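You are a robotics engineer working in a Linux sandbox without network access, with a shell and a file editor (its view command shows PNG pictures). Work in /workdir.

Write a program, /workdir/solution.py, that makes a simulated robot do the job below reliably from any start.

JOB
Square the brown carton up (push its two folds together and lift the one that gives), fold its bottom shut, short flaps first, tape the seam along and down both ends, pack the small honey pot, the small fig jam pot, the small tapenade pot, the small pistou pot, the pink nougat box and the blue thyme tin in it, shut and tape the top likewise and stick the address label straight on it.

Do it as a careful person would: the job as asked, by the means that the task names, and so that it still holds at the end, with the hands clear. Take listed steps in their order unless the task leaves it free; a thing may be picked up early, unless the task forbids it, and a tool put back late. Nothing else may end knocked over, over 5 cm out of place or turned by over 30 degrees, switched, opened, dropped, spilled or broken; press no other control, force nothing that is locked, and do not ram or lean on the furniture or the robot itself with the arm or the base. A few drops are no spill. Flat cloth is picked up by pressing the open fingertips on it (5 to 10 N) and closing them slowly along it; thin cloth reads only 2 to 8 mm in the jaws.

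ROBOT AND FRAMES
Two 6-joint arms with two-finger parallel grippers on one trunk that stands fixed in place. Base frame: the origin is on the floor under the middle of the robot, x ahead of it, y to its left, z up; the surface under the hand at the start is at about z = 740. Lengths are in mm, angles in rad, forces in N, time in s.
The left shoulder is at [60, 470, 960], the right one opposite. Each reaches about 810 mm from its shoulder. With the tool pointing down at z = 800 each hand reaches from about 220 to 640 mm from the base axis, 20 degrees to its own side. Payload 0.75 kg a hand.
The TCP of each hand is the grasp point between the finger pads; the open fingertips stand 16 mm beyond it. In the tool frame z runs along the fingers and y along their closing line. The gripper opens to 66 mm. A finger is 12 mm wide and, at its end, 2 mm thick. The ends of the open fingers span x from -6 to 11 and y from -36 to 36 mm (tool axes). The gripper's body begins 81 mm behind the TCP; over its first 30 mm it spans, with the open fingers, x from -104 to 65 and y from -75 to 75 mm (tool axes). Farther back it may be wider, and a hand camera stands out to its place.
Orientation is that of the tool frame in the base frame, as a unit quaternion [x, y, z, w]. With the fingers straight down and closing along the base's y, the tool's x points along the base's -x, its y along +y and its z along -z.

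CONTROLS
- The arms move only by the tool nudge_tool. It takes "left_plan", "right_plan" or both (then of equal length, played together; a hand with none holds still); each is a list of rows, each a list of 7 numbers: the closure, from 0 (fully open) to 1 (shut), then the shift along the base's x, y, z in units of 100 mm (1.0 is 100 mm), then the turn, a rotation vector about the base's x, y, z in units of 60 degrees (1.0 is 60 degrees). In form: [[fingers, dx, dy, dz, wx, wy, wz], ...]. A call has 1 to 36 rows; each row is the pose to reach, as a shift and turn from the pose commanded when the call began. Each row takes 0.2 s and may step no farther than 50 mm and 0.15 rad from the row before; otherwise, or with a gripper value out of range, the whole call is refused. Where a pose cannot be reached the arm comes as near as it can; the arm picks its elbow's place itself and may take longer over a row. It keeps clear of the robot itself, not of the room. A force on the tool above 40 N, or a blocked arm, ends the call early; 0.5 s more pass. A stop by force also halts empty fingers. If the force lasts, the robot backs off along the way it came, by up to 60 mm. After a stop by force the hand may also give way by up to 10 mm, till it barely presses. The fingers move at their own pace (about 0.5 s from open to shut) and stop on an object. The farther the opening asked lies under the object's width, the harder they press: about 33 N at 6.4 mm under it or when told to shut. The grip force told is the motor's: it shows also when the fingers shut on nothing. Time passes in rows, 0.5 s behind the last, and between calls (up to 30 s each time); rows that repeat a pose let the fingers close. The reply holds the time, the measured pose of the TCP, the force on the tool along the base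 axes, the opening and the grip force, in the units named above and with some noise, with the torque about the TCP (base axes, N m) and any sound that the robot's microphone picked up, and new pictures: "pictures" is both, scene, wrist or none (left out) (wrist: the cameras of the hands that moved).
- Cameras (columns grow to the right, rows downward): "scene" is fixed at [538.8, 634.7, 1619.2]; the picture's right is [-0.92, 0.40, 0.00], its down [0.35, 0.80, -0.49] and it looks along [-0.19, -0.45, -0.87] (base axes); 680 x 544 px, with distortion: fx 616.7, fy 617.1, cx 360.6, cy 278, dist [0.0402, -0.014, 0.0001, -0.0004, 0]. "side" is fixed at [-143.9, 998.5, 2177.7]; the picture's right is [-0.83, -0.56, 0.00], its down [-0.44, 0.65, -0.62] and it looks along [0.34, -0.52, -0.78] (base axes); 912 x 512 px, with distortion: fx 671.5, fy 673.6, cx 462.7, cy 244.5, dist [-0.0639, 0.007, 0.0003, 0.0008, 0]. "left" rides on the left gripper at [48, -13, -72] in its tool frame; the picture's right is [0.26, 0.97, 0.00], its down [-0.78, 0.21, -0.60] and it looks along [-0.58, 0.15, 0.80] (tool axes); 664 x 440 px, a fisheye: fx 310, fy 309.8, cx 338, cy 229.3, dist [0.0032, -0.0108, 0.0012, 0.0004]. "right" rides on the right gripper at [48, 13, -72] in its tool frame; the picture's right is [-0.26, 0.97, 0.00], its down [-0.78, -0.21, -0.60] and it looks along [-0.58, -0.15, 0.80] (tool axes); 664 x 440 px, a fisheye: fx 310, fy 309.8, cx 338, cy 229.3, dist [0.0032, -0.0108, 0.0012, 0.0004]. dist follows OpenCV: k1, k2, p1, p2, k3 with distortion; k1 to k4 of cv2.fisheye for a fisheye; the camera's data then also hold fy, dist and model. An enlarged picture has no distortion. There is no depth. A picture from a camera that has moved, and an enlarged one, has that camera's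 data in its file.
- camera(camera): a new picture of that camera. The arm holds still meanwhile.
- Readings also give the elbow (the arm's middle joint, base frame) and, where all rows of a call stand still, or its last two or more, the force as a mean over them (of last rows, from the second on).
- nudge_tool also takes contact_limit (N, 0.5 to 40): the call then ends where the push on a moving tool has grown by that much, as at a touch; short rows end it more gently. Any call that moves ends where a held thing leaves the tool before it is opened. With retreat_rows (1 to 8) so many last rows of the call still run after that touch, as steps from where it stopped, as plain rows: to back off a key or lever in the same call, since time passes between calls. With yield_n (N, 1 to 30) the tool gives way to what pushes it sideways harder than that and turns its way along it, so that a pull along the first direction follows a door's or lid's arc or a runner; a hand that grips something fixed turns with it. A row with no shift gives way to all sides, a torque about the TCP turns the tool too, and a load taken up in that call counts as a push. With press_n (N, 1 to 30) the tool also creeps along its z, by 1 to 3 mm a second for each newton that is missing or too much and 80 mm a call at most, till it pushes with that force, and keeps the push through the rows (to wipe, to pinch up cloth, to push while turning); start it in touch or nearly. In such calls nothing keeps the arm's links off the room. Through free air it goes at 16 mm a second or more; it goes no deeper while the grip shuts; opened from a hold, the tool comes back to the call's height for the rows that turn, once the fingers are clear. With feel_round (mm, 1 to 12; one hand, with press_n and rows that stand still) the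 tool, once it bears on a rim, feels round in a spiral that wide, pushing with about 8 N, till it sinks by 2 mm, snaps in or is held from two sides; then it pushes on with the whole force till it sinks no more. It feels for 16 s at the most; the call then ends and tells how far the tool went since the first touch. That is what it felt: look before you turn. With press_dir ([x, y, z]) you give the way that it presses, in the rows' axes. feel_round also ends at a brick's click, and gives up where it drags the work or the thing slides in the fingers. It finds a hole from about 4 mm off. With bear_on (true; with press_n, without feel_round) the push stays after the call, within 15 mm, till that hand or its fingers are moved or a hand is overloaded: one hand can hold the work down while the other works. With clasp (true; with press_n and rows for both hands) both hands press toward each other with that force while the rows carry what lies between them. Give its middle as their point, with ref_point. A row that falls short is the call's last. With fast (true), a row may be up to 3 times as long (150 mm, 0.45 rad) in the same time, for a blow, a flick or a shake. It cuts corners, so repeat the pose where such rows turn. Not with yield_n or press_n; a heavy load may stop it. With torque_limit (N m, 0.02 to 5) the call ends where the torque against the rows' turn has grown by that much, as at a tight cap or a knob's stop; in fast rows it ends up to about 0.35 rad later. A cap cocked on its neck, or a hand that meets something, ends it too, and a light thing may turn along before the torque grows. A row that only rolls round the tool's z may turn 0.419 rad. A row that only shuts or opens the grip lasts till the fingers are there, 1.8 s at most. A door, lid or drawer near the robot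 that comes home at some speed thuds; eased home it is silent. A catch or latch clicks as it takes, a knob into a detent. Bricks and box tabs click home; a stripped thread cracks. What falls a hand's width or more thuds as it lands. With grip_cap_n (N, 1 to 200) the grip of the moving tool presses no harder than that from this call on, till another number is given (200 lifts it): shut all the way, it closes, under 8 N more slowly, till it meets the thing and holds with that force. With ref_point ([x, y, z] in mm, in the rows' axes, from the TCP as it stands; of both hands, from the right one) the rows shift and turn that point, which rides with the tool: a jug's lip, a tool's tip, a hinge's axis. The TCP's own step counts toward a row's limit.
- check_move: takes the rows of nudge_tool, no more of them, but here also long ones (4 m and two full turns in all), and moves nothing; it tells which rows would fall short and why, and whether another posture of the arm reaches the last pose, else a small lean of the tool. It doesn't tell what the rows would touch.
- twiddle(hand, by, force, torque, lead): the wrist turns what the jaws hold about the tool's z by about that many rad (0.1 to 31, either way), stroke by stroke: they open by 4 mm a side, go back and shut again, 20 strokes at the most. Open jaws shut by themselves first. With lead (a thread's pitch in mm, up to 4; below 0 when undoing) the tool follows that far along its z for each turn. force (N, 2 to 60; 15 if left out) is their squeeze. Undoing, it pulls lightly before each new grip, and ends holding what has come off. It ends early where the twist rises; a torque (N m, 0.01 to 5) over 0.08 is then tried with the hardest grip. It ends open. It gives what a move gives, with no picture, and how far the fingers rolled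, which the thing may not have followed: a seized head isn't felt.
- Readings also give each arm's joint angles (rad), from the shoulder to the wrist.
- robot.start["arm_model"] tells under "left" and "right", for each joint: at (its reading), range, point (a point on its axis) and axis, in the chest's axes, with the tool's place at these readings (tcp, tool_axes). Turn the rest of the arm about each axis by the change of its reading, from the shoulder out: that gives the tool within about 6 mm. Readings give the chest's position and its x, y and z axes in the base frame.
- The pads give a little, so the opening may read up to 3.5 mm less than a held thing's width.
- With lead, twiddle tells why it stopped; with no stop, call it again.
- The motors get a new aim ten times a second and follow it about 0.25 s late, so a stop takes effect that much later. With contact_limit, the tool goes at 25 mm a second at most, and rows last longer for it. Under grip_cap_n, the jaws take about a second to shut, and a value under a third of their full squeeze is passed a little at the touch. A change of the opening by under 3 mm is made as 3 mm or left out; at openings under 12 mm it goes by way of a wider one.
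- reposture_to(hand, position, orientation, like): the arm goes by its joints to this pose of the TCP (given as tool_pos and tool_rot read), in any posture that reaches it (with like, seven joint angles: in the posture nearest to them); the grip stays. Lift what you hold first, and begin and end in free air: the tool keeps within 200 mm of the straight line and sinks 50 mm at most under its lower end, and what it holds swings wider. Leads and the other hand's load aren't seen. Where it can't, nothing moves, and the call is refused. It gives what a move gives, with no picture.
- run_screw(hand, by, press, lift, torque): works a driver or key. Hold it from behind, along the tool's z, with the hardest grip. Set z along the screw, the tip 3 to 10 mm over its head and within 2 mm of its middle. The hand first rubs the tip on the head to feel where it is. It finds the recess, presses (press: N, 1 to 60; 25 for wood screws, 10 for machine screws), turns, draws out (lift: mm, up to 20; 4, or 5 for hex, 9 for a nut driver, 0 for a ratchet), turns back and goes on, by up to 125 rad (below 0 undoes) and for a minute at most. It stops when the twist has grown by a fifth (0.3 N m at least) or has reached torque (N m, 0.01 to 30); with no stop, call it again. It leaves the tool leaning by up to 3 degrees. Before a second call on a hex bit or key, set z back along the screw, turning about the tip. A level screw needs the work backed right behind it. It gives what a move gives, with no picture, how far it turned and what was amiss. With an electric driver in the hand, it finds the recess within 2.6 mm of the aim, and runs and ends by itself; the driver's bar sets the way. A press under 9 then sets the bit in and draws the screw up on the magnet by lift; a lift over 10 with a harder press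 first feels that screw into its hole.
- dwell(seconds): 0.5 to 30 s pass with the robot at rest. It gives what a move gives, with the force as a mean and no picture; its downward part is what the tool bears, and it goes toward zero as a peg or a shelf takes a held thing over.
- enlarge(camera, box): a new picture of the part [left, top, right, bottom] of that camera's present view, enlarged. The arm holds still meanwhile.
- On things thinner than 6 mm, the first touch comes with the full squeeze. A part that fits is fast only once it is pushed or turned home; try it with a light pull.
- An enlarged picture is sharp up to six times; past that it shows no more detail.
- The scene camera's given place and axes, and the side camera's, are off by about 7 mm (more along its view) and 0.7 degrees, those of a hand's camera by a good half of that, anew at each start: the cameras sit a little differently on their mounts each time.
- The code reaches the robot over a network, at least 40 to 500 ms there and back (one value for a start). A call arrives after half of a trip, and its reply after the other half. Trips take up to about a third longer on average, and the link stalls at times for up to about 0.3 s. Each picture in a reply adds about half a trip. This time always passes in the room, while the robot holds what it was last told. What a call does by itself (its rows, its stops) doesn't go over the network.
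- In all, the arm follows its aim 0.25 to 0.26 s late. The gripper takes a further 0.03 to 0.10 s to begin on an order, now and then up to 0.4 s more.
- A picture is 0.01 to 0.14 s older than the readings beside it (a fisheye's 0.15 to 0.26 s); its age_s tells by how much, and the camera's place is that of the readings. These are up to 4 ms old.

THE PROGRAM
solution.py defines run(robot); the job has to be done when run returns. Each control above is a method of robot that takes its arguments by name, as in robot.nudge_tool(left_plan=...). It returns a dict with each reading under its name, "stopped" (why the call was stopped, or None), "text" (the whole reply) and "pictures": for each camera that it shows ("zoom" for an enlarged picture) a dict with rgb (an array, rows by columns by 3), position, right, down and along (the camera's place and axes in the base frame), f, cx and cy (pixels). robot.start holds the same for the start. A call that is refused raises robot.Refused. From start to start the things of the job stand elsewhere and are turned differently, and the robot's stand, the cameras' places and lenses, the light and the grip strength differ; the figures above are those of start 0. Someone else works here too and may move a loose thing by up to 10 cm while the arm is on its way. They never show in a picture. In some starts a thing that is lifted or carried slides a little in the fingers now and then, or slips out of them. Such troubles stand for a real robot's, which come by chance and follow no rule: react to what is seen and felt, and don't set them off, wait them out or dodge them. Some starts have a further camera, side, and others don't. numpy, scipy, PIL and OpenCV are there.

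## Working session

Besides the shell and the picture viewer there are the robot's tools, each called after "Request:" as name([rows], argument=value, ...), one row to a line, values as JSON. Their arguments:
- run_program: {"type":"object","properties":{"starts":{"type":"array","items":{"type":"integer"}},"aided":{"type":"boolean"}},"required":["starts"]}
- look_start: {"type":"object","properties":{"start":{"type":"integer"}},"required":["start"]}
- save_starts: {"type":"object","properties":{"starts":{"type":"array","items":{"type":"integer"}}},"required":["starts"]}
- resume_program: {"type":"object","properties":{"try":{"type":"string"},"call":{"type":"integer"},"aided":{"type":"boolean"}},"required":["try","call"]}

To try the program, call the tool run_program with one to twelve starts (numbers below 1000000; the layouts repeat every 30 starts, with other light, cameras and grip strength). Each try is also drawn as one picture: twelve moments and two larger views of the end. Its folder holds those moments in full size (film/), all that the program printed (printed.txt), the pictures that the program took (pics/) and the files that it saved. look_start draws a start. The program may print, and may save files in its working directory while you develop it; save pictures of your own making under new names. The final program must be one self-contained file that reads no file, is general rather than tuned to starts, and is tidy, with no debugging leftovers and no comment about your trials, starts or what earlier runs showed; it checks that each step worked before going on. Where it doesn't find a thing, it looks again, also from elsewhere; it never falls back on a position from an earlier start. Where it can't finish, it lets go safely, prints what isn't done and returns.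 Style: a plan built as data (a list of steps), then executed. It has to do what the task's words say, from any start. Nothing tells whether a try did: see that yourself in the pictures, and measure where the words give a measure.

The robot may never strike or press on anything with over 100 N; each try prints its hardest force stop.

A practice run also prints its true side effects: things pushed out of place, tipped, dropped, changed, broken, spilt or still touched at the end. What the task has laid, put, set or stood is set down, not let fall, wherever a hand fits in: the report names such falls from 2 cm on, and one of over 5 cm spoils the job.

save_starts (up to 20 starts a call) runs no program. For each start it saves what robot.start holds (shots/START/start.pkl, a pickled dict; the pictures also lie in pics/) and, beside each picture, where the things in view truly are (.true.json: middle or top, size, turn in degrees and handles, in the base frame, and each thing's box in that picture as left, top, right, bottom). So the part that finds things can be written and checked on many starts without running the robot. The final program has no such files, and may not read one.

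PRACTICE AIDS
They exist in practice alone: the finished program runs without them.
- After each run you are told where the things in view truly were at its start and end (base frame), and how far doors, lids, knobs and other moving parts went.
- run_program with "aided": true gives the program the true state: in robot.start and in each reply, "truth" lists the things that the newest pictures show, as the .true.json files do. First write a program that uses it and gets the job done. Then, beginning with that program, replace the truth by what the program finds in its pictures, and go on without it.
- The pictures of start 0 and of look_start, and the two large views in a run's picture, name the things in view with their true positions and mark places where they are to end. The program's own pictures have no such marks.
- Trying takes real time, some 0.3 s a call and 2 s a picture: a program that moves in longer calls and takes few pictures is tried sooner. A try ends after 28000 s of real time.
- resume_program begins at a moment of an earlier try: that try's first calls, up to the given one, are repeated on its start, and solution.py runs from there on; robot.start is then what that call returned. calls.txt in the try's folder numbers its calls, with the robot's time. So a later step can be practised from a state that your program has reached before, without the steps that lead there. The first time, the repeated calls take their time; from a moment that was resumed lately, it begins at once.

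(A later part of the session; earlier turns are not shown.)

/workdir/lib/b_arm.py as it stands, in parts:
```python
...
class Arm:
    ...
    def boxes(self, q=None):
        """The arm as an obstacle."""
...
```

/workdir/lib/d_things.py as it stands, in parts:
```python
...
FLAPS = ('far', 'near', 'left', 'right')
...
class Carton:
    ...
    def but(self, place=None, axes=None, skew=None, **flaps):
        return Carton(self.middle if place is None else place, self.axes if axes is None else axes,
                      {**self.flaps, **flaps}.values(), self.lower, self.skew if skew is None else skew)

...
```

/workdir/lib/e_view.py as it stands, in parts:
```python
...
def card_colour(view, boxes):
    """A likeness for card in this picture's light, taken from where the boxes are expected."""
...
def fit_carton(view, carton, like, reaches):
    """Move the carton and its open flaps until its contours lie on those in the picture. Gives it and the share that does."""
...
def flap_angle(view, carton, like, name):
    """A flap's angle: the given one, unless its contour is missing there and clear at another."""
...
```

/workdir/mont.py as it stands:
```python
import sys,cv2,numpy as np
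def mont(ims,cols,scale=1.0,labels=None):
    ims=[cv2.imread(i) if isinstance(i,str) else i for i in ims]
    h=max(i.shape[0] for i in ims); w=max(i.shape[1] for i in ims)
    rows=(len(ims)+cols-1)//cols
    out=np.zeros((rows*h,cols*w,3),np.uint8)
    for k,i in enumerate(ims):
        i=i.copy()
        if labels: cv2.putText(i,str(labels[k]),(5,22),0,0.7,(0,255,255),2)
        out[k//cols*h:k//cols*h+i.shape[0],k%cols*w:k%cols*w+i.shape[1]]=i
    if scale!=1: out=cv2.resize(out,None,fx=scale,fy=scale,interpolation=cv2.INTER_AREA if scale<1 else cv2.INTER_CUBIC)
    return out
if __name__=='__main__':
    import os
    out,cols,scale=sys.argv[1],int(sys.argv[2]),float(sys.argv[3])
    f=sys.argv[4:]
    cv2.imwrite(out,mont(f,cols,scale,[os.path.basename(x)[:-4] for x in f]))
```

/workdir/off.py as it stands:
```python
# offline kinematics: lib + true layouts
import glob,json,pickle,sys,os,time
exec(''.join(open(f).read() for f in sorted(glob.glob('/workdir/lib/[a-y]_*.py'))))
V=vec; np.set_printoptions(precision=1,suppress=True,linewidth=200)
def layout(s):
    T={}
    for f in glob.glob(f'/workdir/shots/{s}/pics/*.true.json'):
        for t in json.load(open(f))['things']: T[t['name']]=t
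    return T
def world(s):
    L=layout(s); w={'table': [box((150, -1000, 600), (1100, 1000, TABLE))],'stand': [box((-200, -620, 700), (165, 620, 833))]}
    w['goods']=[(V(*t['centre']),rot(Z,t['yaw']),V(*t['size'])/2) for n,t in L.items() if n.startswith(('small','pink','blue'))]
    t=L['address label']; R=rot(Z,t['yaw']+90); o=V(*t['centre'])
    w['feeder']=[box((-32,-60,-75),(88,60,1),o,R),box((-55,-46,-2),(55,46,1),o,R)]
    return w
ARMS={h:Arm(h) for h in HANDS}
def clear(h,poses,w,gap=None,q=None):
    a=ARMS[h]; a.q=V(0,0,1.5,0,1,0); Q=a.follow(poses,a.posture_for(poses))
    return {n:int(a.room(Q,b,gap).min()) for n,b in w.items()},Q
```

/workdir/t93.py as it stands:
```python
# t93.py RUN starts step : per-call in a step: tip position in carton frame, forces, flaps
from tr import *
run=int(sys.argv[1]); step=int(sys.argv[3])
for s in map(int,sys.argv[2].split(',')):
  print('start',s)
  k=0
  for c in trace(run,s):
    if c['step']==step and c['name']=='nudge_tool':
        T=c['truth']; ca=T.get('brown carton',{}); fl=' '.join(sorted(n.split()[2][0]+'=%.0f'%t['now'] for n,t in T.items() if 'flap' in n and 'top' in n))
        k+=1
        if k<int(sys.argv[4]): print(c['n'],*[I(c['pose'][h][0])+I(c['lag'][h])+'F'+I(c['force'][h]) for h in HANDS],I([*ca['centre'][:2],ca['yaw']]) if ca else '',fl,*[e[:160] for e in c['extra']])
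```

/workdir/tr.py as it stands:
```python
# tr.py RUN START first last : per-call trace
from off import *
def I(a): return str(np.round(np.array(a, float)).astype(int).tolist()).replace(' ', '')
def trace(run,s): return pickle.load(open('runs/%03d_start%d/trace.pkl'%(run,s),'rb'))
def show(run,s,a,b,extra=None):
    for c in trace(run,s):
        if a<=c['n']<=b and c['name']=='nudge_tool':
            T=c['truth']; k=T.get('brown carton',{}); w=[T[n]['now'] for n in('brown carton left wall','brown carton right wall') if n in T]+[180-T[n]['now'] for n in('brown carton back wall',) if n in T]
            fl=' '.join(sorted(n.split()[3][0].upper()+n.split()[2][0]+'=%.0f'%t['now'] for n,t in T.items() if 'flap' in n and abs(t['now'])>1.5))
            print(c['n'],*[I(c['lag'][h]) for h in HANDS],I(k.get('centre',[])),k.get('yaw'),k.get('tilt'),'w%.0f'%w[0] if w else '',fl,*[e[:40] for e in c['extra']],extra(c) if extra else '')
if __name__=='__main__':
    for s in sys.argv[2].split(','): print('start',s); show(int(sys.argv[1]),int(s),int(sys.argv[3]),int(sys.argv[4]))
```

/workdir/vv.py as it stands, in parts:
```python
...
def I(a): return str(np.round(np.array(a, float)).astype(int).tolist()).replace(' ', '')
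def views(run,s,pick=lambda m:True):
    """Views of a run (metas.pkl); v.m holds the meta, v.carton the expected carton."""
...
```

```bash
cd /workdir && export OMP_NUM_THREADS=1 && python3 t93.py 94 5034 21 12; cat t76.py vv.py
```

```text
start 5034
457 [413,113,998][2,0,-3]F[6,-2,0] [284,-89,1111][0,0,0]F[0,0,0] [400,169,0] b=1 f=4 l=0 r=1
459 [400,169,916][0,0,1]F[1,0,2] [284,-89,1111][0,0,0]F[0,-1,1] [400,169,0] b=1 f=4 l=0 r=1
460 [400,170,914][0,1,-1]F[-3,3,2] [284,-89,1111][0,0,0]F[0,0,0] [400,169,0] b=1 f=4 l=0 r=1
461 [399,195,912][0,-1,0]F[7,-8,-1] [284,-89,1111][0,0,0]F[0,0,0] [400,169,0] f=-14 l=0 r=1
462 [401,178,915][1,0,0]F[-6,6,-1] [284,-89,1111][0,0,0]F[0,0,0] [400,173,0] b=1 f=-2 l=0 r=1
463 [400,181,974][0,0,-1]F[0,-1,-3] [284,-89,1111][0,0,0]F[0,1,0] [400,173,0] b=1 f=-2 l=0 r=1
465 [288,239,1111][2,-1,1]F[6,-4,4] [284,-89,1111][0,0,0]F[0,-1,0] [400,173,0] b=1 f=-2 l=0 r=1
from vv import *
run,s=int(sys.argv[1]),int(sys.argv[2]); ns=[int(a) for a in sys.argv[3:]]
ims=[]
for v in views(run,s,lambda m:m['tag']=='carton'):
    if v.n not in ns and not (ns[0]<0 and v.m['step']==-ns[0]): continue
    im=bgr(v,False); k=v.carton; like=card_colour(v,k.boxes())
    c,sh=fit_carton(v,k,like,(22, 16, 11, 8, 6, 4, 3, 3)); print(v.n,'%.2f'%sh,I(c.middle-k.middle),I([*c.flaps.values()]))
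    if v.m['step'] in(9,25):
        c2,sh=fit_carton(v,k.but(left=53,right=53),like,(22, 16, 11, 8, 6, 4, 3, 3)); print('   open %.2f'%sh,I(c2.middle-k.middle),I([*c2.flaps.values()]))
    seen,shown,outer=outline(v,c.boxes(),*card_edges(c)); m=Match(v,shown[:,outer],like,3); uv=v.project(shown[0,outer]); dots(im,uv); dots(im,uv[m.used],(0,255,0))
    ims+=[im,cv2.cvtColor(np.uint8(255*like(v.rgb)),cv2.COLOR_GRAY2BGR)]
show(ims[:6],2,.8)
from off import *
from mont import mont
def load_views(run,s):
    L=pickle.load(open('runs/%03d_start%d/views.pkl'%(run,s),'rb')); A={h:Arm(h) for h in HANDS}; out=[]
    for d in L:
        for h in HANDS:
            A[h].q=d['q'][h]; A[h].gap=d['gap'][h]; A[h].grip=1-min(d['gap'][h],66)/66
            if 'errors' in d: A[h].errors=d['errors'][h].copy(); A[h].cargo=d['cargo'][h]
        pic={**d['pic'],'rgb':cv2.imdecode(d['pic']['rgb'],1)}; v=View(A[d['h']],A[OTHER[d['h']]],pic); v.raw=pic['rgb']; v.tag=d['tag']; v.truth=d['truth']; v.d=d; out.append(v)
    return out,A
def bgr(v,mask=True):
    im=v.raw[...,::-1].copy()
    if mask: im[cv2.morphologyEx(v.free,cv2.MORPH_GRADIENT,np.ones((2,2)))>0]=(255,0,255)
    return im
def dots(im,uv,col=(0,0,255),r=1):
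    for p in uv:
        if np.isfinite(p).all() and abs(p).max()<5000: cv2.circle(im,tuple(np.round(p*16).astype(int)),int(16*r),col,-1,cv2.LINE_AA,4)
    return im
def show(ims,cols,scale=1,labels=None): cv2.imwrite('/workdir/v/a.png',mont(ims,cols,scale,labels))
if os.path.exists('/workdir/v/a.png'): os.remove('/workdir/v/a.png')
def I(a): return str(np.round(np.array(a, float)).astype(int).tolist()).replace(' ', '')
def views(run,s,pick=lambda m:True):
    """Views of a run (metas.pkl); v.m holds the meta, v.carton the expected carton."""
    d='/workdir/runs/%03d_start%d/'%(run,s); M=pickle.load(open(d+'metas.pkl','rb')); F=[f for f in sorted(glob.glob(d+'pics/*.png')) if not os.path.basename(f).startswith('000')]; out=[]
    for (n,m),f in zip(M.items(),F[-len(M):] if len(F)>len(M) and 'resumed' in next(iter(M.values())) else F):
        if not pick(m): continue
        A={h:Arm(h) for h in HANDS}
        for h in HANDS:
            for k in('q','gap','errors','cargo','grip'): setattr(A[h],k,m[k][h])
        pic={**m['pic'],'rgb':cv2.imread(f)[...,::-1]}; v=View(A[m['h']],A[OTHER[m['h']]],pic); v.raw=pic['rgb']; v.m=m; v.tag=m['tag']; v.n=n; v.name=f'{run}/{s}/{m["step"]}'; v.carton=None
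        if m['carton']: v.carton=Carton((0,0),EYE3); v.carton.__dict__.update(m['carton'])
        out.append(v)
    return out
def tpoint(v,p): g=v.m['gauge']; return rot(Z,g[2])@V(*p)+V(*g[:2],0)
def tplace(v,name,turn=0,off=(0,0,0)):
    t=[t for n,t in v.m['truth'].items() if n.endswith(name)]
    if not t: return None
    t=t[0]; a=t['yaw']+turn+v.m['gauge'][2]; return V(*(tpoint(v,t['centre'])+rot(Z,a)@off)[:2],a)
```

```bash
cd /workdir && export OMP_NUM_THREADS=1 && python3 t76.py 92 5034 218 254 257
```

```text
218 0.73 [0,-5,0] [90,90,90,90]
   open 0.66 [0,-4,0] [90,90,53,53]
254 0.86 [4,-4,1] [0,1,2,0]
257 0.59 [-4,-1,0] [0,0,-1,0]
```

View /workdir/v/a.png

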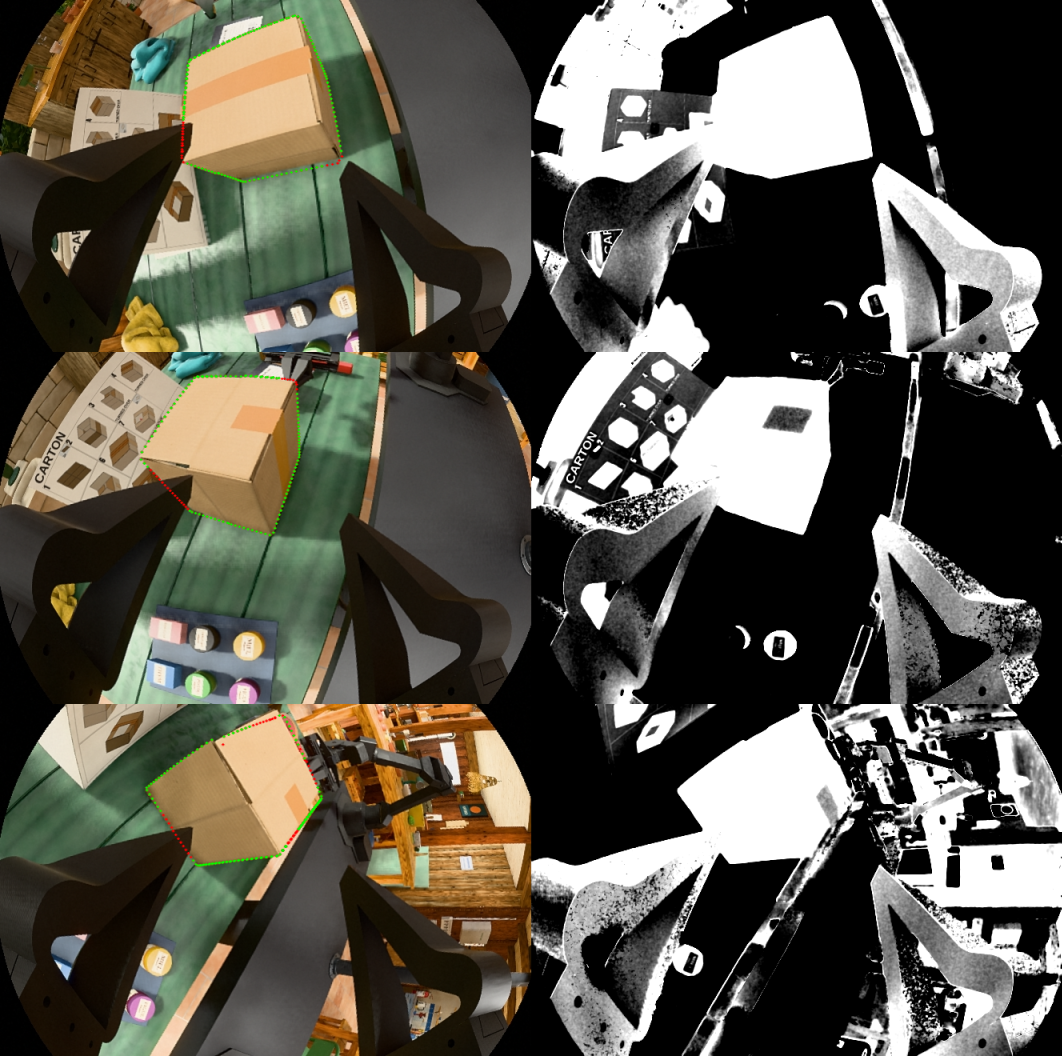

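```bash
cd /workdir && export OMP_NUM_THREADS=1 && cat > t96.py <<'EOF'
from vv import *
run,s=int(sys.argv[1]),int(sys.argv[2]); ns=[int(a) for a in sys.argv[3:]]
for v in views(run,s,lambda m:m['tag']=='carton'):
    if v.n not in ns: continue
    k=v.carton; like=card_colour(v,k.boxes()); R=(22, 16, 11, 8, 6, 4, 3, 3)
    c,sh=fit_carton(v,k,like,R); print(v.n,'%.2f'%sh,I(c.middle-k.middle),I([*c.flaps.values()]))
    fl={n:flap_angle(v,c,like,n) for n in FLAPS}; print(fl)
    c,sh=fit_carton(v,c.but(**fl),like,R[3:]); print(v.n,'%.2f'%sh,I(c.middle-k.middle),I([*c.flaps.values()]))
EOF
python3 t96.py 92 5034 254 257 260; python3 t96.py 92 5036 239; cat lib/e_sight.py
```

```text
254 0.86 [4,-4,1] [0,1,2,0]
{'far': np.float64(-9.5), 'near': np.float64(0.5224219543961195), 'left': np.float64(1.5445757224451437), 'right': np.float64(0.13222326967412268)}
254 0.69 [3,-2,6] [-3,3,3,1]
257 0.59 [-4,-1,0] [0,0,-1,0]
{'far': np.float64(0.0), 'near': np.float64(0.45975794695614264), 'left': np.float64(-0.8604481537459445), 'right': np.float64(0.009508894564600927)}
257 0.59 [-4,-2,0] [0,1,-2,0]
239 0.78 [4,-3,1] [0,1,1,0]
{'far': np.float64(0.0), 'near': np.float64(0.5106011730970746), 'left': np.float64(1.4366544071052403), 'right': np.float64(0.0)}
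239 0.65 [4,-2,1] [0,1,2,0]


# ---------------------------------------------------------------- pictures from the hands' cameras

def cast(origin, rays, boxes):
    """How far each ray goes until it meets one of the boxes."""
    best = np.full(len(rays), np.inf)
    for middle, axes, half in boxes:
        o, d = (origin - middle) @ axes, rays @ axes + 1e-9
        a, b = (-half - o) / d, (half - o) / d
        enter, leave = np.minimum(a, b).max(1), np.maximum(a, b).min(1)
        best = np.where((enter < leave) & (enter > 0), np.minimum(enter, best), best)
    return best


def sample(image, uv):
    flat = np.vstack([uv.reshape(-1, 2), [0, 0]]).astype(np.float32)[:, None]
    parts = [cv2.remap(image, flat[k:k + 30000], None, cv2.INTER_LINEAR) for k in range(0, len(flat), 30000)]
    return np.concatenate(parts)[:-1].reshape(uv.shape[:-1] + image.shape[2:])


class View:
    """A fisheye picture, the joint readings that go with it, and which of its pixels the robot does not hide."""

    def __init__(self, arm, other, picture):
        self.arm, self.q = arm, arm.q
        p, R = arm.read_pose(arm.q)
        self.mount = R.T @ (picture['position'] - p), R.T @ np.array([picture[k] for k in ('right', 'down', 'along')]).T
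        self.focus, self.centre, self.dist = vec(picture['f'], picture['fy']), vec(picture['cx'], picture['cy']), picture['dist']
        self.rgb = cv2.GaussianBlur(picture['rgb'].astype(np.float32), (0, 0), .7)
        self.camera = self.pose()
        rows, columns = self.rgb.shape[:2]
        uv = np.stack(np.meshgrid(np.arange(1.5, columns, 4), np.arange(1.5, rows, 4)), -1)
        p, R = arm.pose()
        fingers = [(p + R @ c, R, half + 1.5) for name, (c, _, half) in hand_boxes(arm.side, arm.gap).items() if 'finger' in name]
        rays = self.rays(uv.reshape(-1, 2))
        own, others = (np.isfinite(cast(self.camera[0], rays, boxes)).reshape(uv.shape[:2]) for boxes in (fingers, other.boxes()))
        own &= cv2.erode(self.rgb.max(-1), np.ones((7, 7)))[2::4, 2::4] < 100
        hidden = own | others | (norm(uv - self.centre) > 1.04 * self.focus[0])
        self.free = cv2.resize(np.float32(~hidden), (columns, rows), interpolation=cv2.INTER_NEAREST)

    def pose(self, errors=None):
        e = self.arm.errors if errors is None else errors
        p, R = self.arm.pose(self.q, e)
        return p + R @ (self.mount[0] + e[12:15]), R @ expm(np.radians(e[15:18])) @ self.mount[1]

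    def stretch(self, angle):
        return 1 + sum(k * np.minimum(angle, 1.3) ** (2 * n + 2) for n, k in enumerate(self.dist))

    def project(self, points, camera=None):
        origin, axes = camera or self.camera
        d = (points - origin) @ axes
        r = norm(d[..., :2]) + 1e-9
        angle = np.arctan2(r, d[..., 2])
        return self.centre + self.focus * d[..., :2] * (angle * self.stretch(angle) / r)[..., None]

    def rays(self, uv):
        xy = (uv - self.centre) / self.focus
        r = angle = norm(xy) + 1e-9
        for _ in range(5):
            angle = r / self.stretch(angle)
        return np.column_stack([xy * (np.sin(angle) / r)[:, None], np.cos(angle)]) @ self.camera[1].T

    def across(self, points, along, out):
        """Where edge points lie in the picture, and the unit steps across their edges there, toward out."""
        uv = self.project(points)
        step = unit(self.project(points + along) - uv)[:, ::-1] * [1, -1]
        return uv, step * np.sign(((self.project(points + out) - uv) * step).sum(1))[:, None]

    def trace(self, uv, step, like, reach):
        """For each expected edge point: how far along its step a thing of this likeness ends, or nan."""
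        s = np.arange(-reach - 4, reach + 5)
        line = uv[:, None] + step[:, None] * s[:, None]
        rgb, free = sample(self.rgb, line), sample(self.free, line) > .99
        alike = like(rgb)
        change = np.pad(norm(rgb[:, 2:] - rgb[:, :-2]), ((0, 0), (1, 1)))
        inside, outside = (alike[:, :-8] + alike[:, 1:-7]) / 2, (alike[:, 8:] + alike[:, 7:-1]) / 2
        strength = change[:, 4:-4] * inside * np.clip(1.05 + 2 / reach - outside, 0, 1) * free[:, :-8] * free[:, 8:]
        best, rows = (strength * (1 - .4 * (s[4:-4] / reach) ** 2)).argmax(1), np.arange(len(uv))
        near = best[:, None] + 4 + np.arange(-2, 3)
        weight = change[rows[:, None], near] ** 3 + 1e-6
        return np.where(strength[rows, best] > 12, (weight * s[near]).sum(1) / weight.sum(1), np.nan)


class Match:
    """Edges that were expected in a view, and where they were found."""

    def __init__(self, view, edges, like, reach):
        uv, step = view.across(*edges)
        off = view.trace(uv, step, like, reach)
        self.view, self.used, self.count = view, np.isfinite(off), (sample(view.free, uv - 5 * step) * sample(view.free, uv + 5 * step) > .9).sum()
        self.step, self.found = step[self.used], (uv + step * off[:, None])[self.used]
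        self.hits = (abs(off[self.used]) < 1.5).sum()
        self.share = self.hits / max(self.count, 30)

    def misfit(self, points, camera=None):
        return ((self.view.project(points[self.used], camera) - self.found) * self.step).sum(1)


def ramp(x, low, high):
    return np.clip((x - low) / (high - low), 0, 1)


def tints(rgb):
    """Red over green and green over blue as shares of the brightness, and the brightness."""
    r, g, b = np.moveaxis(rgb, -1, 0)
    return (r - g) / (r + g + b + 30), (g - b) / (r + g + b + 30), (r + g + b) / 3


def brown(rgb):
    warm, yellow, light = tints(rgb)
    return ramp(warm, -.02, 0) * ramp(warm + yellow, .04, .08) * ramp(light, 20, 35)


def hsv(rgb):
    """Hue in degrees from red, saturation, and value."""
    r, g, b = np.moveaxis(rgb, -1, 0)
    return np.degrees(np.arctan2(1.732 * (g - b), 2 * r - g - b)), 1 - (rgb.min(-1) + 2) / (rgb.max(-1) + 2), rgb.max(-1)


def dark(rgb):
    return ramp(rgb.max(-1), 150, 70)


def polygon(corners, step=10):
    """Edge points of a level polygon that runs counterclockwise: places, directions along and outward."""
    corners, parts = np.array(corners, float), []
    for a, b in zip(corners, np.roll(corners, -1, 0)):
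        if norm(b - a) > 12:
            t = np.linspace(4, norm(b - a) - 4, int(norm(b - a) / step) + 2)[:, None]
            parts.append(np.stack([a + t * unit(b - a), 0 * t + unit(b - a), 0 * t + np.cross(unit(b - a), Z)]))
    return np.concatenate(parts, 1)


def rectangle(x, y, z, step):
    return polygon([(-x, -y, z), (x, -y, z), (x, y, z), (-x, y, z)], step)


def moved(edges, place):
    """Edges of a thing at a place (x, y, heading)."""
    out = edges @ rot(Z, place[2]).T
    out[0, :, :2] += place[:2]
    return out


def refine(x, spread, measure, reaches, centre=None):
    """Robust Gauss-Newton. measure(x, reach) looks for edges and gives their misfit as a function of x."""
    x, centre = np.array(x, float), np.array(x if centre is None else centre, float)
    for reach in reaches:
        misfit = measure(x, reach)
        r = misfit(x)
        J = np.array([(misfit(x + d) - r) / .01 for d in np.diag(.01 * spread)]).T
        step = np.zeros(len(x))
        for scale in np.maximum(.7, reach / vec(2, 3, 4, 6, 6, 6)):
            W = J.T / (1 + ((r + J @ step) / scale) ** 2) / (4 + scale ** 2)
            step = -np.linalg.solve(W @ J + np.eye(len(x)), W @ r + (x - centre) / spread)
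        x = x + step * spread
    return x


def places(place, span, steps):
    """A grid of level shifts and a row of headings that cover a span round a place."""
    grid = [np.linspace(-s, s, 2 * int(np.ceil(s / d)) + 1) + p for p, s, d in zip(place, span, steps)]
    return np.stack(np.meshgrid(grid[0], grid[1], 0), -1).reshape(-1, 1, 3), grid[2]


def search(view, edges, like, place, span, width):
    """The place (x, y, heading) within a span of the given one at which a thing's outline best parts its colour from the rest."""
    radius = norm(edges[0, :, :2]).max()
    shifts, turns = places(place, span, vec(1, 1, np.degrees(1 / radius)) * width * .7)
    edges, scores = edges[:, ::edges.shape[1] // 70 + 1], np.zeros((len(turns), len(shifts)))
    blur = width * view.focus[0] / norm(view.camera[0] - vec(*place[:2], edges[0, :, 2].mean())) / 2.5
    image = cv2.GaussianBlur((like(view.rgb) - .5) * view.free, (0, 0), blur)
    for k, turn in enumerate(turns):
        points, _, out = edges @ rot(Z, turn).T
        for sign in (1, -1):
            scores[k] += sign * sample(image, view.project(points - sign * width * out + shifts)).mean(1)
    k, n = np.unravel_index(scores.argmax(), scores.shape)
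    return vec(*shifts[n, 0, :2], turns[k])
```

```bash
cd /workdir && cat lib/[a-y]_*.py > solution.py && cp solution.py old/solution095.py && cp -r lib old/lib095 && python3 -c "import ast;ast.parse(open('solution.py').read())" && wc solution.py && head -40 solution.py
```

```text
 1893 13000 98703 solution.py
"""Squares, folds, tapes, packs and labels a carton with two soft arms.

The hands' cameras first use the flat carton to calibrate the arms. The steps in PLAN then run in order; each one looks
before it acts, checks its result, and is tried again if it fails.
"""
import copy
from itertools import product

import cv2
import numpy as np
from scipy.optimize import least_squares
from scipy.sparse.csgraph import dijkstra
from scipy.spatial.transform import Rotation

# ---------------------------------------------------------------- geometry (mm, degrees)

X, Y, Z = np.eye(3)
EYE3 = np.eye(3)
HANDS = ('left', 'right')
SIDE = {'left': 1, 'right': -1}
OTHER = {'left': 'right', 'right': 'left'}
TABLE = 740.0


class Trouble(Exception):
    """A step did not work."""


def vec(*a):
    return np.array(a, float)


def norm(v):
    return np.linalg.norm(v, axis=-1)


def unit(v):
    return np.asarray(v, float) / norm(v)[..., None]
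```

Request:
run_program(starts=[6009,6016,6024,6001,6002,6005,6013,6019,6021,6027])

```text
start 6009: the program ran to its end; ended at 1141 s after 578 calls; force stops 0; side effects: none; picture: runs/095_start6009/film.png
truly, at the start (base frame, mm): brown carton middle [367.0, 104.0, 742.0], turned -80.0 degrees; small honey pot middle [414.0, 413.0, 769.0], turned -78.0 degrees; brown carton inside top [328.0, 97.0, 838.0], turned -80.0 degrees; small fig jam pot middle [431.0, 326.0, 769.0], turned -78.0 degrees; small tapenade pot middle [333.0, 396.0, 769.0], turned -78.0 degrees; small pistou pot middle [351.0, 310.0, 769.0], turned -78.0 degrees; pink nougat box middle [253.0, 379.0, 762.0], turned -78.0 degrees; blue thyme tin middle [271.0, 293.0, 765.0], turned -78.0 degrees; address label middle [470.0, -263.0, 815.0], turned -91.0 degrees; brown carton left bottom flap middle [277.0, 98.0, 749.0], turned to 0.0 degrees (shut 90.0, open 0.0); brown carton front bottom flap middle [275.0, 88.0, 742.0], turned to 0.0 degrees (shut 90.0, open 0.0); brown carton back bottom flap middle [308.0, -99.0, 752.0], turned to 0.0 degrees (shut 90.0, open 0.0); brown carton left wall middle [365.0, 114.0, 749.0], turned to 2.0 degrees (shut 90.0, open 0.0); brown carton back wall middle [400.0, -83.0, 752.0], turned to 178.0 degrees (shut 90.0, open 0.0); brown carton left top flap middle [454.0, 130.0, 749.0], turned to 0.0 degrees (shut 90.0, open 0.0); brown carton front top flap middle [460.0, 120.0, 742.0], turned to 0.0 degrees (shut 90.0, open 0.0)
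truly, at the end (base frame, mm): brown carton middle [405.0, 69.0, 787.0], turned 1.0 degrees; small honey pot middle [477.0, -62.0, 768.0], turned 142.0 degrees; brown carton inside top [406.0, -27.0, 748.0], turned 1.0 degrees; small fig jam pot middle [474.0, 5.0, 768.0], turned -58.0 degrees; small tapenade pot middle [420.0, -68.0, 768.0], turned 18.0 degrees; small pistou pot middle [414.0, 9.0, 768.0], turned -82.0 degrees; pink nougat box middle [349.0, -58.0, 761.0], turned -88.0 degrees; blue thyme tin middle [346.0, 1.0, 764.0], turned -90.0 degrees; address label middle [410.0, 12.0, 835.0], turned -90.0 degrees; red tape gun middle [385.0, -404.0, 769.0], turned -2.0 degrees; preserves board middle [342.0, 353.0, 744.0], turned -78.0 degrees; label feeder middle [498.0, -264.0, 777.0], turned -91.0 degrees; brown carton back wall middle [412.0, -124.0, 787.0], turned to 91.7 degrees (shut 90.0, open 0.0); brown carton back top flap middle [412.0, -76.0, 833.0], turned to 90.1 degrees (shut 90.0, open 0.0); brown carton left top flap middle [350.0, -27.0, 829.0], turned to 90.0 degrees (shut 90.0, open 0.0); brown carton front top flap middle [405.0, 21.0, 833.0], turned to 90.2 degrees (shut 90.0, open 0.0)
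truly, parts that move: brown carton left bottom flap turns from 90 (shut) to 0 (open) degrees: 0 at the start, 0 to 124.1 on the way, 89.8 at the end; brown carton front bottom flap turns from 90 (shut) to 0 (open) degrees: 0 at the start, -2.7 to 90.3 on the way, 90 at the end; brown carton back bottom flap turns from 90 (shut) to 0 (open) degrees: 0 at the start, -0.1 to 90.3 on the way, 90 at the end; brown carton left wall turns from 90 (shut) to 0 (open) degrees: 2 at the start, 2 to 135 on the way, 88.3 at the end; brown carton back wall turns from 90 (shut) to 0 (open) degrees: 178 at the start, 45 to 178 on the way, 91.7 at the end; brown carton left top flap turns from 90 (shut) to 0 (open) degrees: 0 at the start, 0 to 105.8 on the way, 90 at the end; brown carton front top flap turns from 90 (shut) to 0 (open) degrees: 0 at the start, -14.9 to 90.3 on the way, 90.2 at the end; brown carton back top flap turns from 90 (shut) to 0 (open) degrees: 0 at the start, -1 to 90.3 on the way, 90.1 at the end
Could not pack the pistou pot: the pistou pot is not where it was.
The carton is packed, taped and labelled.

start 6016: the program ran to its end; ended at 434 s after 224 calls; force stops 0; side effects: none; picture: runs/095_start6016/film.png
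truly, at the start (base frame, mm): brown carton middle [357.0, 73.0, 742.0], turned -86.0 degrees; small honey pot middle [375.0, 471.0, 769.0], turned -14.0 degrees; brown carton inside top [318.0, 70.0, 838.0], turned -86.0 degrees; small fig jam pot middle [461.0, 449.0, 769.0], turned -14.0 degrees; small tapenade pot middle [355.0, 391.0, 769.0], turned -14.0 degrees; small pistou pot middle [440.0, 369.0, 769.0], turned -14.0 degrees; pink nougat box middle [335.0, 312.0, 762.0], turned -14.0 degrees; blue thyme tin middle [420.0, 290.0, 765.0], turned -14.0 degrees; address label middle [431.0, -306.0, 815.0], turned -84.0 degrees; brown carton left bottom flap middle [267.0, 77.0, 749.0], turned to 0.0 degrees (shut 90.0, open 0.0); brown carton front bottom flap middle [264.0, 66.0, 742.0], turned to 0.0 degrees (shut 90.0, open 0.0); brown carton left wall middle [356.0, 83.0, 749.0], turned to 2.0 degrees (shut 90.0, open 0.0); brown carton back bottom flap middle [277.0, -123.0, 752.0], turned to 0.0 degrees (shut 90.0, open 0.0); brown carton back wall middle [370.0, -117.0, 752.0], turned to 178.0 degrees (shut 90.0, open 0.0); brown carton left top flap middle [446.0, 89.0, 749.0], turned to 0.0 degrees (shut 90.0, open 0.0); brown carton front top flap middle [451.0, 79.0, 742.0], turned to 0.0 degrees (shut 90.0, open 0.0)
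truly, at the end (base frame, mm): brown carton middle [357.0, 73.0, 742.0], turned -86.0 degrees; small honey pot middle [375.0, 471.0, 769.0], turned -14.0 degrees; brown carton inside top [318.0, 70.0, 838.0], turned -86.0 degrees; small fig jam pot middle [461.0, 449.0, 769.0], turned -14.0 degrees; small tapenade pot middle [355.0, 391.0, 769.0], turned -14.0 degrees; small pistou pot middle [440.0, 369.0, 769.0], turned -14.0 degrees; pink nougat box middle [335.0, 312.0, 762.0], turned -14.0 degrees; blue thyme tin middle [420.0, 290.0, 765.0], turned -14.0 degrees; address label middle [431.0, -306.0, 815.0], turned -84.0 degrees; label feeder middle [459.0, -303.0, 777.0], turned -84.0 degrees; preserves board middle [398.0, 380.0, 744.0], turned -14.0 degrees; red tape gun middle [426.0, -453.0, 769.0], turned 1.0 degrees; brown carton right wall middle [371.0, -127.0, 745.0], turned to 2.0 degrees (shut 90.0, open 0.0); brown carton back wall middle [370.0, -117.0, 752.0], turned to 178.0 degrees (shut 90.0, open 0.0); brown carton right bottom flap middle [281.0, -133.0, 745.0], turned to -0.0 degrees (shut 90.0, open 0.0); brown carton back bottom flap middle [277.0, -123.0, 752.0], turned to 0.0 degrees (shut 90.0, open 0.0)
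truly, parts that move: brown carton left bottom flap turns from 90 (shut) to 0 (open) degrees: 0 at the start, 0 to 0 on the way, 0 at the end; brown carton front bottom flap turns from 90 (shut) to 0 (open) degrees: 0 at the start, 0 to 0 on the way, 0 at the end; brown carton left wall turns from 90 (shut) to 0 (open) degrees: 2 at the start, 2 to 2 on the way, 2 at the end; brown carton back bottom flap turns from 90 (shut) to 0 (open) degrees: 0 at the start, 0 to 0 on the way, 0 at the end; brown carton back wall turns from 90 (shut) to 0 (open) degrees: 178 at the start, 178 to 178 on the way, 178 at the end; brown carton left top flap turns from 90 (shut) to 0 (open) degrees: 0 at the start, 0 to 0 on the way, 0 at the end; brown carton front top flap turns from 90 (shut) to 0 (open) degrees: 0 at the start, 0 to 0 on the way, 0 at the end; brown carton back top flap turns from 90 (shut) to 0 (open) degrees: 0 at the start, 0 to 0 on the way, 0 at the end
Could not find the goods, the tape gun and the label: the honey pot is not to be seen.
Could not find the goods, the tape gun and the label: the nougat box is not to be seen.
Could not find the goods, the tape gun and the label: the nougat box is not to be seen.
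Could not find the goods, the tape gun and the label: the nougat box is not to be seen.
Could not find the goods, the tape gun and the label: the nougat box is not to be seen.
Not done: find the goods, the tape gun and the label; slide the flat carton clear; square the carton up; stand it on its top; fold the short bottom flaps; turn the seam away from the robot; fold the long bottom flaps; take the tape gun; tape the bottom; put the tape gun back; turn to the top; lay the carton on its end wall; stand it on its bottom; push it toward the goods; pack the honey pot; pack the fig jam pot; pack the tapenade pot; pack the pistou pot; pack the nougat box; pack the thyme tin; bend the left top flap out of the way; fold the short top flaps; push the carton toward the tape gun; fold the long top flaps; take the tape gun; tape the top; put the tape gun back; stick the label on; take the hands away

start 6024: the program ran to its end; ended at 1093 s after 564 calls; force stops 0; side effects: none; picture: runs/095_start6024/film.png
truly, at the start (base frame, mm): brown carton middle [403.0, 68.0, 742.0], turned -86.0 degrees; small honey pot middle [315.0, 296.0, 769.0], turned 104.0 degrees; brown carton inside top [364.0, 65.0, 838.0], turned -86.0 degrees; small fig jam pot middle [294.0, 381.0, 769.0], turned 104.0 degrees; small tapenade pot middle [395.0, 315.0, 769.0], turned 104.0 degrees; small pistou pot middle [374.0, 401.0, 769.0], turned 104.0 degrees; pink nougat box middle [475.0, 335.0, 762.0], turned 104.0 degrees; blue thyme tin middle [454.0, 420.0, 765.0], turned 104.0 degrees; address label middle [450.0, -292.0, 815.0], turned -103.0 degrees; brown carton left bottom flap middle [313.0, 72.0, 749.0], turned to 0.0 degrees (shut 90.0, open 0.0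); brown carton front bottom flap middle [309.0, 61.0, 742.0], turned to 0.0 degrees (shut 90.0, open 0.0); brown carton left wall middle [402.0, 78.0, 749.0], turned to 2.0 degrees (shut 90.0, open 0.0); brown carton back bottom flap middle [323.0, -128.0, 752.0], turned to 0.0 degrees (shut 90.0, open 0.0); brown carton back wall middle [417.0, -121.0, 752.0], turned to 178.0 degrees (shut 90.0, open 0.0); brown carton left top flap middle [492.0, 85.0, 749.0], turned to 0.0 degrees (shut 90.0, open 0.0); brown carton right bottom flap middle [328.0, -138.0, 745.0], turned to -0.0 degrees (shut 90.0, open 0.0)
truly, at the end (base frame, mm): brown carton middle [400.0, 60.0, 787.0], turned 0.0 degrees; brown carton inside top [400.0, -37.0, 748.0], turned 0.0 degrees; small fig jam pot middle [468.0, -3.0, 768.0], turned 61.0 degrees; small tapenade pot middle [417.0, -76.0, 768.0], turned 23.0 degrees; pink nougat box middle [338.0, -65.0, 761.0], turned -91.0 degrees; blue thyme tin middle [342.0, -8.0, 764.0], turned 89.0 degrees; address label middle [403.0, 3.0, 835.0], turned -90.0 degrees; preserves board middle [384.0, 358.0, 744.0], turned 104.0 degrees; label feeder middle [478.0, -299.0, 777.0], turned -103.0 degrees; red tape gun middle [431.0, -447.0, 769.0], turned 0.0 degrees; brown carton back wall middle [407.0, -133.0, 787.0], turned to 92.0 degrees (shut 90.0, open 0.0); brown carton back top flap middle [407.0, -85.0, 833.0], turned to 90.2 degrees (shut 90.0, open 0.0); brown carton left top flap middle [345.0, -35.0, 829.0], turned to 90.0 degrees (shut 90.0, open 0.0); brown carton front top flap middle [400.0, 12.0, 833.0], turned to 90.2 degrees (shut 90.0, open 0.0); brown carton right top flap middle [462.0, -38.0, 829.0], turned to 90.0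 degrees (shut 90.0, open 0.0); brown carton back bottom flap middle [407.0, -85.0, 742.0], turned to 90.0 degrees (shut 90.0, open 0.0)
truly, parts that move: brown carton left bottom flap turns from 90 (shut) to 0 (open) degrees: 0 at the start, 0 to 123.8 on the way, 89.8 at the end; brown carton front bottom flap turns from 90 (shut) to 0 (open) degrees: 0 at the start, -1.7 to 90.3 on the way, 90 at the end; brown carton left wall turns from 90 (shut) to 0 (open) degrees: 2 at the start, 2 to 135 on the way, 88 at the end; brown carton back bottom flap turns from 90 (shut) to 0 (open) degrees: 0 at the start, -0.1 to 90.3 on the way, 90 at the end; brown carton back wall turns from 90 (shut) to 0 (open) degrees: 178 at the start, 45 to 178 on the way, 92 at the end; brown carton left top flap turns from 90 (shut) to 0 (open) degrees: 0 at the start, 0 to 108.6 on the way, 90 at the end; brown carton right bottom flap turns from 90 (shut) to 0 (open) degrees: -0 at the start, -0 to 124.2 on the way, 89.8 at the end; brown carton back top flap turns from 90 (shut) to 0 (open) degrees: 0 at the start, -0.7 to 90.3 on the way, 90.2 at the end
The carton is packed, taped and labelled.

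start 6001: the program ran to its end; ended at 1112 s after 564 calls; force stops 0; side effects: none; picture: runs/095_start6001/film.png
truly, at the start (base frame, mm): brown carton middle [405.0, 110.0, 742.0], turned -94.0 degrees; small honey pot middle [563.0, 401.0, 769.0], turned -116.0 degrees; brown carton inside top [365.0, 113.0, 838.0], turned -94.0 degrees; small fig jam pot middle [525.0, 321.0, 769.0], turned -116.0 degrees; small tapenade pot middle [489.0, 436.0, 769.0], turned -116.0 degrees; small pistou pot middle [451.0, 357.0, 769.0], turned -116.0 degrees; pink nougat box middle [416.0, 472.0, 762.0], turned -116.0 degrees; blue thyme tin middle [377.0, 393.0, 765.0], turned -116.0 degrees; address label middle [487.0, -258.0, 815.0], turned -93.0 degrees; brown carton back bottom flap middle [297.0, -72.0, 752.0], turned to 0.0 degrees (shut 90.0, open 0.0); brown carton right bottom flap middle [300.0, -83.0, 745.0], turned to -0.0 degrees (shut 90.0, open 0.0); brown carton back wall middle [391.0, -79.0, 752.0], turned to 178.0 degrees (shut 90.0, open 0.0); brown carton left bottom flap middle [316.0, 127.0, 749.0], turned to 0.0 degrees (shut 90.0, open 0.0); brown carton right wall middle [390.0, -89.0, 745.0], turned to 2.0 degrees (shut 90.0, open 0.0); brown carton front bottom flap middle [311.0, 117.0, 742.0], turned to 0.0 degrees (shut 90.0, open 0.0); brown carton left wall middle [405.0, 121.0, 749.0], turned to 2.0 degrees (shut 90.0, open 0.0)
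truly, at the end (base frame, mm): brown carton middle [400.0, 71.0, 787.0], turned 1.0 degrees; small honey pot middle [470.0, -62.0, 768.0], turned 122.0 degrees; brown carton inside top [402.0, -25.0, 748.0], turned 1.0 degrees; small fig jam pot middle [471.0, 9.0, 768.0], turned -76.0 degrees; small tapenade pot middle [414.0, -67.0, 768.0], turned -126.0 degrees; small pistou pot middle [412.0, 10.0, 768.0], turned -96.0 degrees; pink nougat box middle [346.0, -57.0, 761.0], turned -91.0 degrees; blue thyme tin middle [342.0, 1.0, 764.0], turned -89.0 degrees; address label middle [403.0, 14.0, 835.0], turned -88.0 degrees; red tape gun middle [442.0, -399.0, 769.0], turned 0.0 degrees; label feeder middle [515.0, -259.0, 777.0], turned -93.0 degrees; preserves board middle [470.0, 397.0, 744.0], turned -116.0 degrees; brown carton back wall middle [408.0, -122.0, 787.0], turned to 91.5 degrees (shut 90.0, open 0.0); brown carton back top flap middle [407.0, -74.0, 833.0], turned to 90.2 degrees (shut 90.0, open 0.0); brown carton left top flap middle [345.0, -25.0, 829.0], turned to 90.0 degrees (shut 90.0, open 0.0); brown carton front top flap middle [401.0, 23.0, 833.0], turned to 90.2 degrees (shut 90.0, open 0.0)
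truly, parts that move: brown carton back bottom flap turns from 90 (shut) to 0 (open) degrees: 0 at the start, 0 to 90.3 on the way, 90 at the end; brown carton right bottom flap turns from 90 (shut) to 0 (open) degrees: -0 at the start, -0 to 123.6 on the way, 89.8 at the end; brown carton back wall turns from 90 (shut) to 0 (open) degrees: 178 at the start, 45 to 178 on the way, 91.5 at the end; brown carton left bottom flap turns from 90 (shut) to 0 (open) degrees: 0 at the start, 0 to 124.8 on the way, 89.8 at the end; brown carton right wall turns from 90 (shut) to 0 (open) degrees: 2 at the start, 2 to 135 on the way, 88.5 at the end; brown carton front bottom flap turns from 90 (shut) to 0 (open) degrees: 0 at the start, -1.8 to 90.3 on the way, 90 at the end; brown carton left wall turns from 90 (shut) to 0 (open) degrees: 2 at the start, 2 to 135 on the way, 88.5 at the end; brown carton back top flap turns from 90 (shut) to 0 (open) degrees: 0 at the start, -0.6 to 90.3 on the way, 90.2 at the end
The carton is packed, taped and labelled.

start 6002: the program ran to its end; ended at 1173 s after 629 calls; force stops 0; side effects: none; picture: runs/095_start6002/film.png
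truly, at the start (base frame, mm): brown carton middle [457.0, 126.0, 742.0], turned -86.0 degrees; small honey pot middle [547.0, 310.0, 769.0], turned 156.0 degrees; brown carton inside top [417.0, 123.0, 838.0], turned -86.0 degrees; small fig jam pot middle [467.0, 345.0, 769.0], turned 156.0 degrees; small tapenade pot middle [580.0, 385.0, 769.0], turned 156.0 degrees; small pistou pot middle [500.0, 420.0, 769.0], turned 156.0 degrees; pink nougat box middle [613.0, 460.0, 762.0], turned 156.0 degrees; blue thyme tin middle [532.0, 495.0, 765.0], turned 156.0 degrees; address label middle [564.0, -255.0, 815.0], turned -95.0 degrees; brown carton back bottom flap middle [376.0, -70.0, 752.0], turned to 0.0 degrees (shut 90.0, open 0.0); brown carton left bottom flap middle [366.0, 130.0, 749.0], turned to 0.0 degrees (shut 90.0, open 0.0); brown carton front bottom flap middle [363.0, 119.0, 742.0], turned to 0.0 degrees (shut 90.0, open 0.0); brown carton right bottom flap middle [380.0, -80.0, 745.0], turned to -0.0 degrees (shut 90.0, open 0.0); brown carton back wall middle [470.0, -64.0, 752.0], turned to 178.0 degrees (shut 90.0, open 0.0); brown carton left wall middle [456.0, 136.0, 749.0], turned to 2.0 degrees (shut 90.0, open 0.0); brown carton right wall middle [470.0, -74.0, 745.0], turned to 2.0 degrees (shut 90.0, open 0.0)
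truly, at the end (base frame, mm): brown carton middle [397.0, 61.0, 787.0], turned 1.0 degrees; small honey pot middle [469.0, -72.0, 768.0], turned 38.0 degrees; brown carton inside top [399.0, -36.0, 748.0], turned 1.0 degrees; small fig jam pot middle [470.0, -4.0, 768.0], turned 157.0 degrees; small tapenade pot middle [410.0, -80.0, 768.0], turned 10.0 degrees; small pistou pot middle [410.0, 0.0, 768.0], turned 158.0 degrees; pink nougat box middle [339.0, -69.0, 761.0], turned 86.0 degrees; blue thyme tin middle [343.0, -9.0, 764.0], turned 90.0 degrees; address label middle [401.0, 4.0, 835.0], turned -89.0 degrees; red tape gun middle [482.0, -406.0, 769.0], turned 0.0 degrees; brown carton back wall middle [406.0, -133.0, 787.0], turned to 91.9 degrees (shut 90.0, open 0.0); brown carton back top flap middle [406.0, -85.0, 833.0], turned to 90.2 degrees (shut 90.0, open 0.0); preserves board middle [540.0, 403.0, 744.0], turned 156.0 degrees; label feeder middle [592.0, -257.0, 777.0], turned -95.0 degrees; brown carton left top flap middle [343.0, -36.0, 829.0], turned to 90.0 degrees (shut 90.0, open 0.0); brown carton front top flap middle [398.0, 12.0, 833.0], turned to 90.2 degrees (shut 90.0, open 0.0)
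truly, parts that move: brown carton back bottom flap turns from 90 (shut) to 0 (open) degrees: 0 at the start, -0.1 to 90.3 on the way, 90 at the end; brown carton left bottom flap turns from 90 (shut) to 0 (open) degrees: 0 at the start, 0 to 125.2 on the way, 89.8 at the end; brown carton front bottom flap turns from 90 (shut) to 0 (open) degrees: 0 at the start, -2 to 90.3 on the way, 90 at the end; brown carton right bottom flap turns from 90 (shut) to 0 (open) degrees: -0 at the start, -0 to 123.2 on the way, 89.8 at the end; brown carton back wall turns from 90 (shut) to 0 (open) degrees: 178 at the start, 45 to 178 on the way, 91.9 at the end; brown carton left wall turns from 90 (shut) to 0 (open) degrees: 2 at the start, 2 to 135 on the way, 88.1 at the end; brown carton right wall turns from 90 (shut) to 0 (open) degrees: 2 at the start, 2 to 135 on the way, 88.1 at the end; brown carton back top flap turns from 90 (shut) to 0 (open) degrees: 0 at the start, -0.8 to 90.3 on the way, 90.2 at the end
Could not pack the fig jam pot: a move was stopped: stopped in row 5 (left hand): the held thing left the tool; the commanded pose is now the measured one.
Could not pack the thyme tin: the thyme tin is not where it was.
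The carton is packed, taped and labelled.

start 6005: the program ran to its end; ended at 1094 s after 577 calls; force stops 0; side effects: none; picture: runs/095_start6005/film.png
truly, at the start (base frame, mm): brown carton middle [437.0, 124.0, 742.0], turned -67.0 degrees; small honey pot middle [541.0, 444.0, 769.0], turned -106.0 degrees; brown carton inside top [401.0, 108.0, 838.0], turned -67.0 degrees; small fig jam pot middle [517.0, 359.0, 769.0], turned -106.0 degrees; small tapenade pot middle [462.0, 466.0, 769.0], turned -106.0 degrees; small pistou pot middle [438.0, 381.0, 769.0], turned -106.0 degrees; pink nougat box middle [383.0, 488.0, 762.0], turned -106.0 degrees; blue thyme tin middle [359.0, 404.0, 765.0], turned -106.0 degrees; address label middle [542.0, -265.0, 815.0], turned -90.0 degrees; brown carton left bottom flap middle [351.0, 98.0, 749.0], turned to 0.0 degrees (shut 90.0, open 0.0); brown carton front bottom flap middle [351.0, 87.0, 742.0], turned to 0.0 degrees (shut 90.0, open 0.0); brown carton left wall middle [433.0, 133.0, 749.0], turned to 2.0 degrees (shut 90.0, open 0.0); preserves board middle [450.0, 424.0, 744.0], turned -106.0 degrees; brown carton back bottom flap middle [426.0, -88.0, 752.0], turned to 0.0 degrees (shut 90.0, open 0.0); brown carton right bottom flap middle [433.0, -95.0, 745.0], turned to -0.0 degrees (shut 90.0, open 0.0); brown carton back wall middle [512.0, -51.0, 752.0], turned to 178.0 degrees (shut 90.0, open 0.0)
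truly, at the end (base frame, mm): brown carton middle [400.0, 67.0, 787.0], turned 0.0 degrees; small honey pot middle [473.0, -64.0, 768.0], turned 75.0 degrees; brown carton inside top [401.0, -30.0, 748.0], turned 0.0 degrees; small fig jam pot middle [470.0, 3.0, 768.0], turned 139.0 degrees; small tapenade pot middle [416.0, -76.0, 768.0], turned -111.0 degrees; small pistou pot middle [413.0, 5.0, 768.0], turned -85.0 degrees; pink nougat box middle [342.0, -61.0, 761.0], turned -91.0 degrees; blue thyme tin middle [346.0, -3.0, 764.0], turned -91.0 degrees; address label middle [404.0, 5.0, 835.0], turned -90.0 degrees; preserves board middle [450.0, 424.0, 744.0], turned -106.0 degrees; red tape gun middle [496.0, -406.0, 769.0], turned 3.0 degrees; brown carton back wall middle [408.0, -127.0, 787.0], turned to 92.0 degrees (shut 90.0, open 0.0); brown carton back top flap middle [408.0, -79.0, 833.0], turned to 90.2 degrees (shut 90.0, open 0.0); label feeder middle [570.0, -265.0, 777.0], turned -90.0 degrees; brown carton left top flap middle [345.0, -29.0, 829.0], turned to 90.0 degrees (shut 90.0, open 0.0); brown carton front top flap middle [400.0, 18.0, 833.0], turned to 90.2 degrees (shut 90.0, open 0.0)
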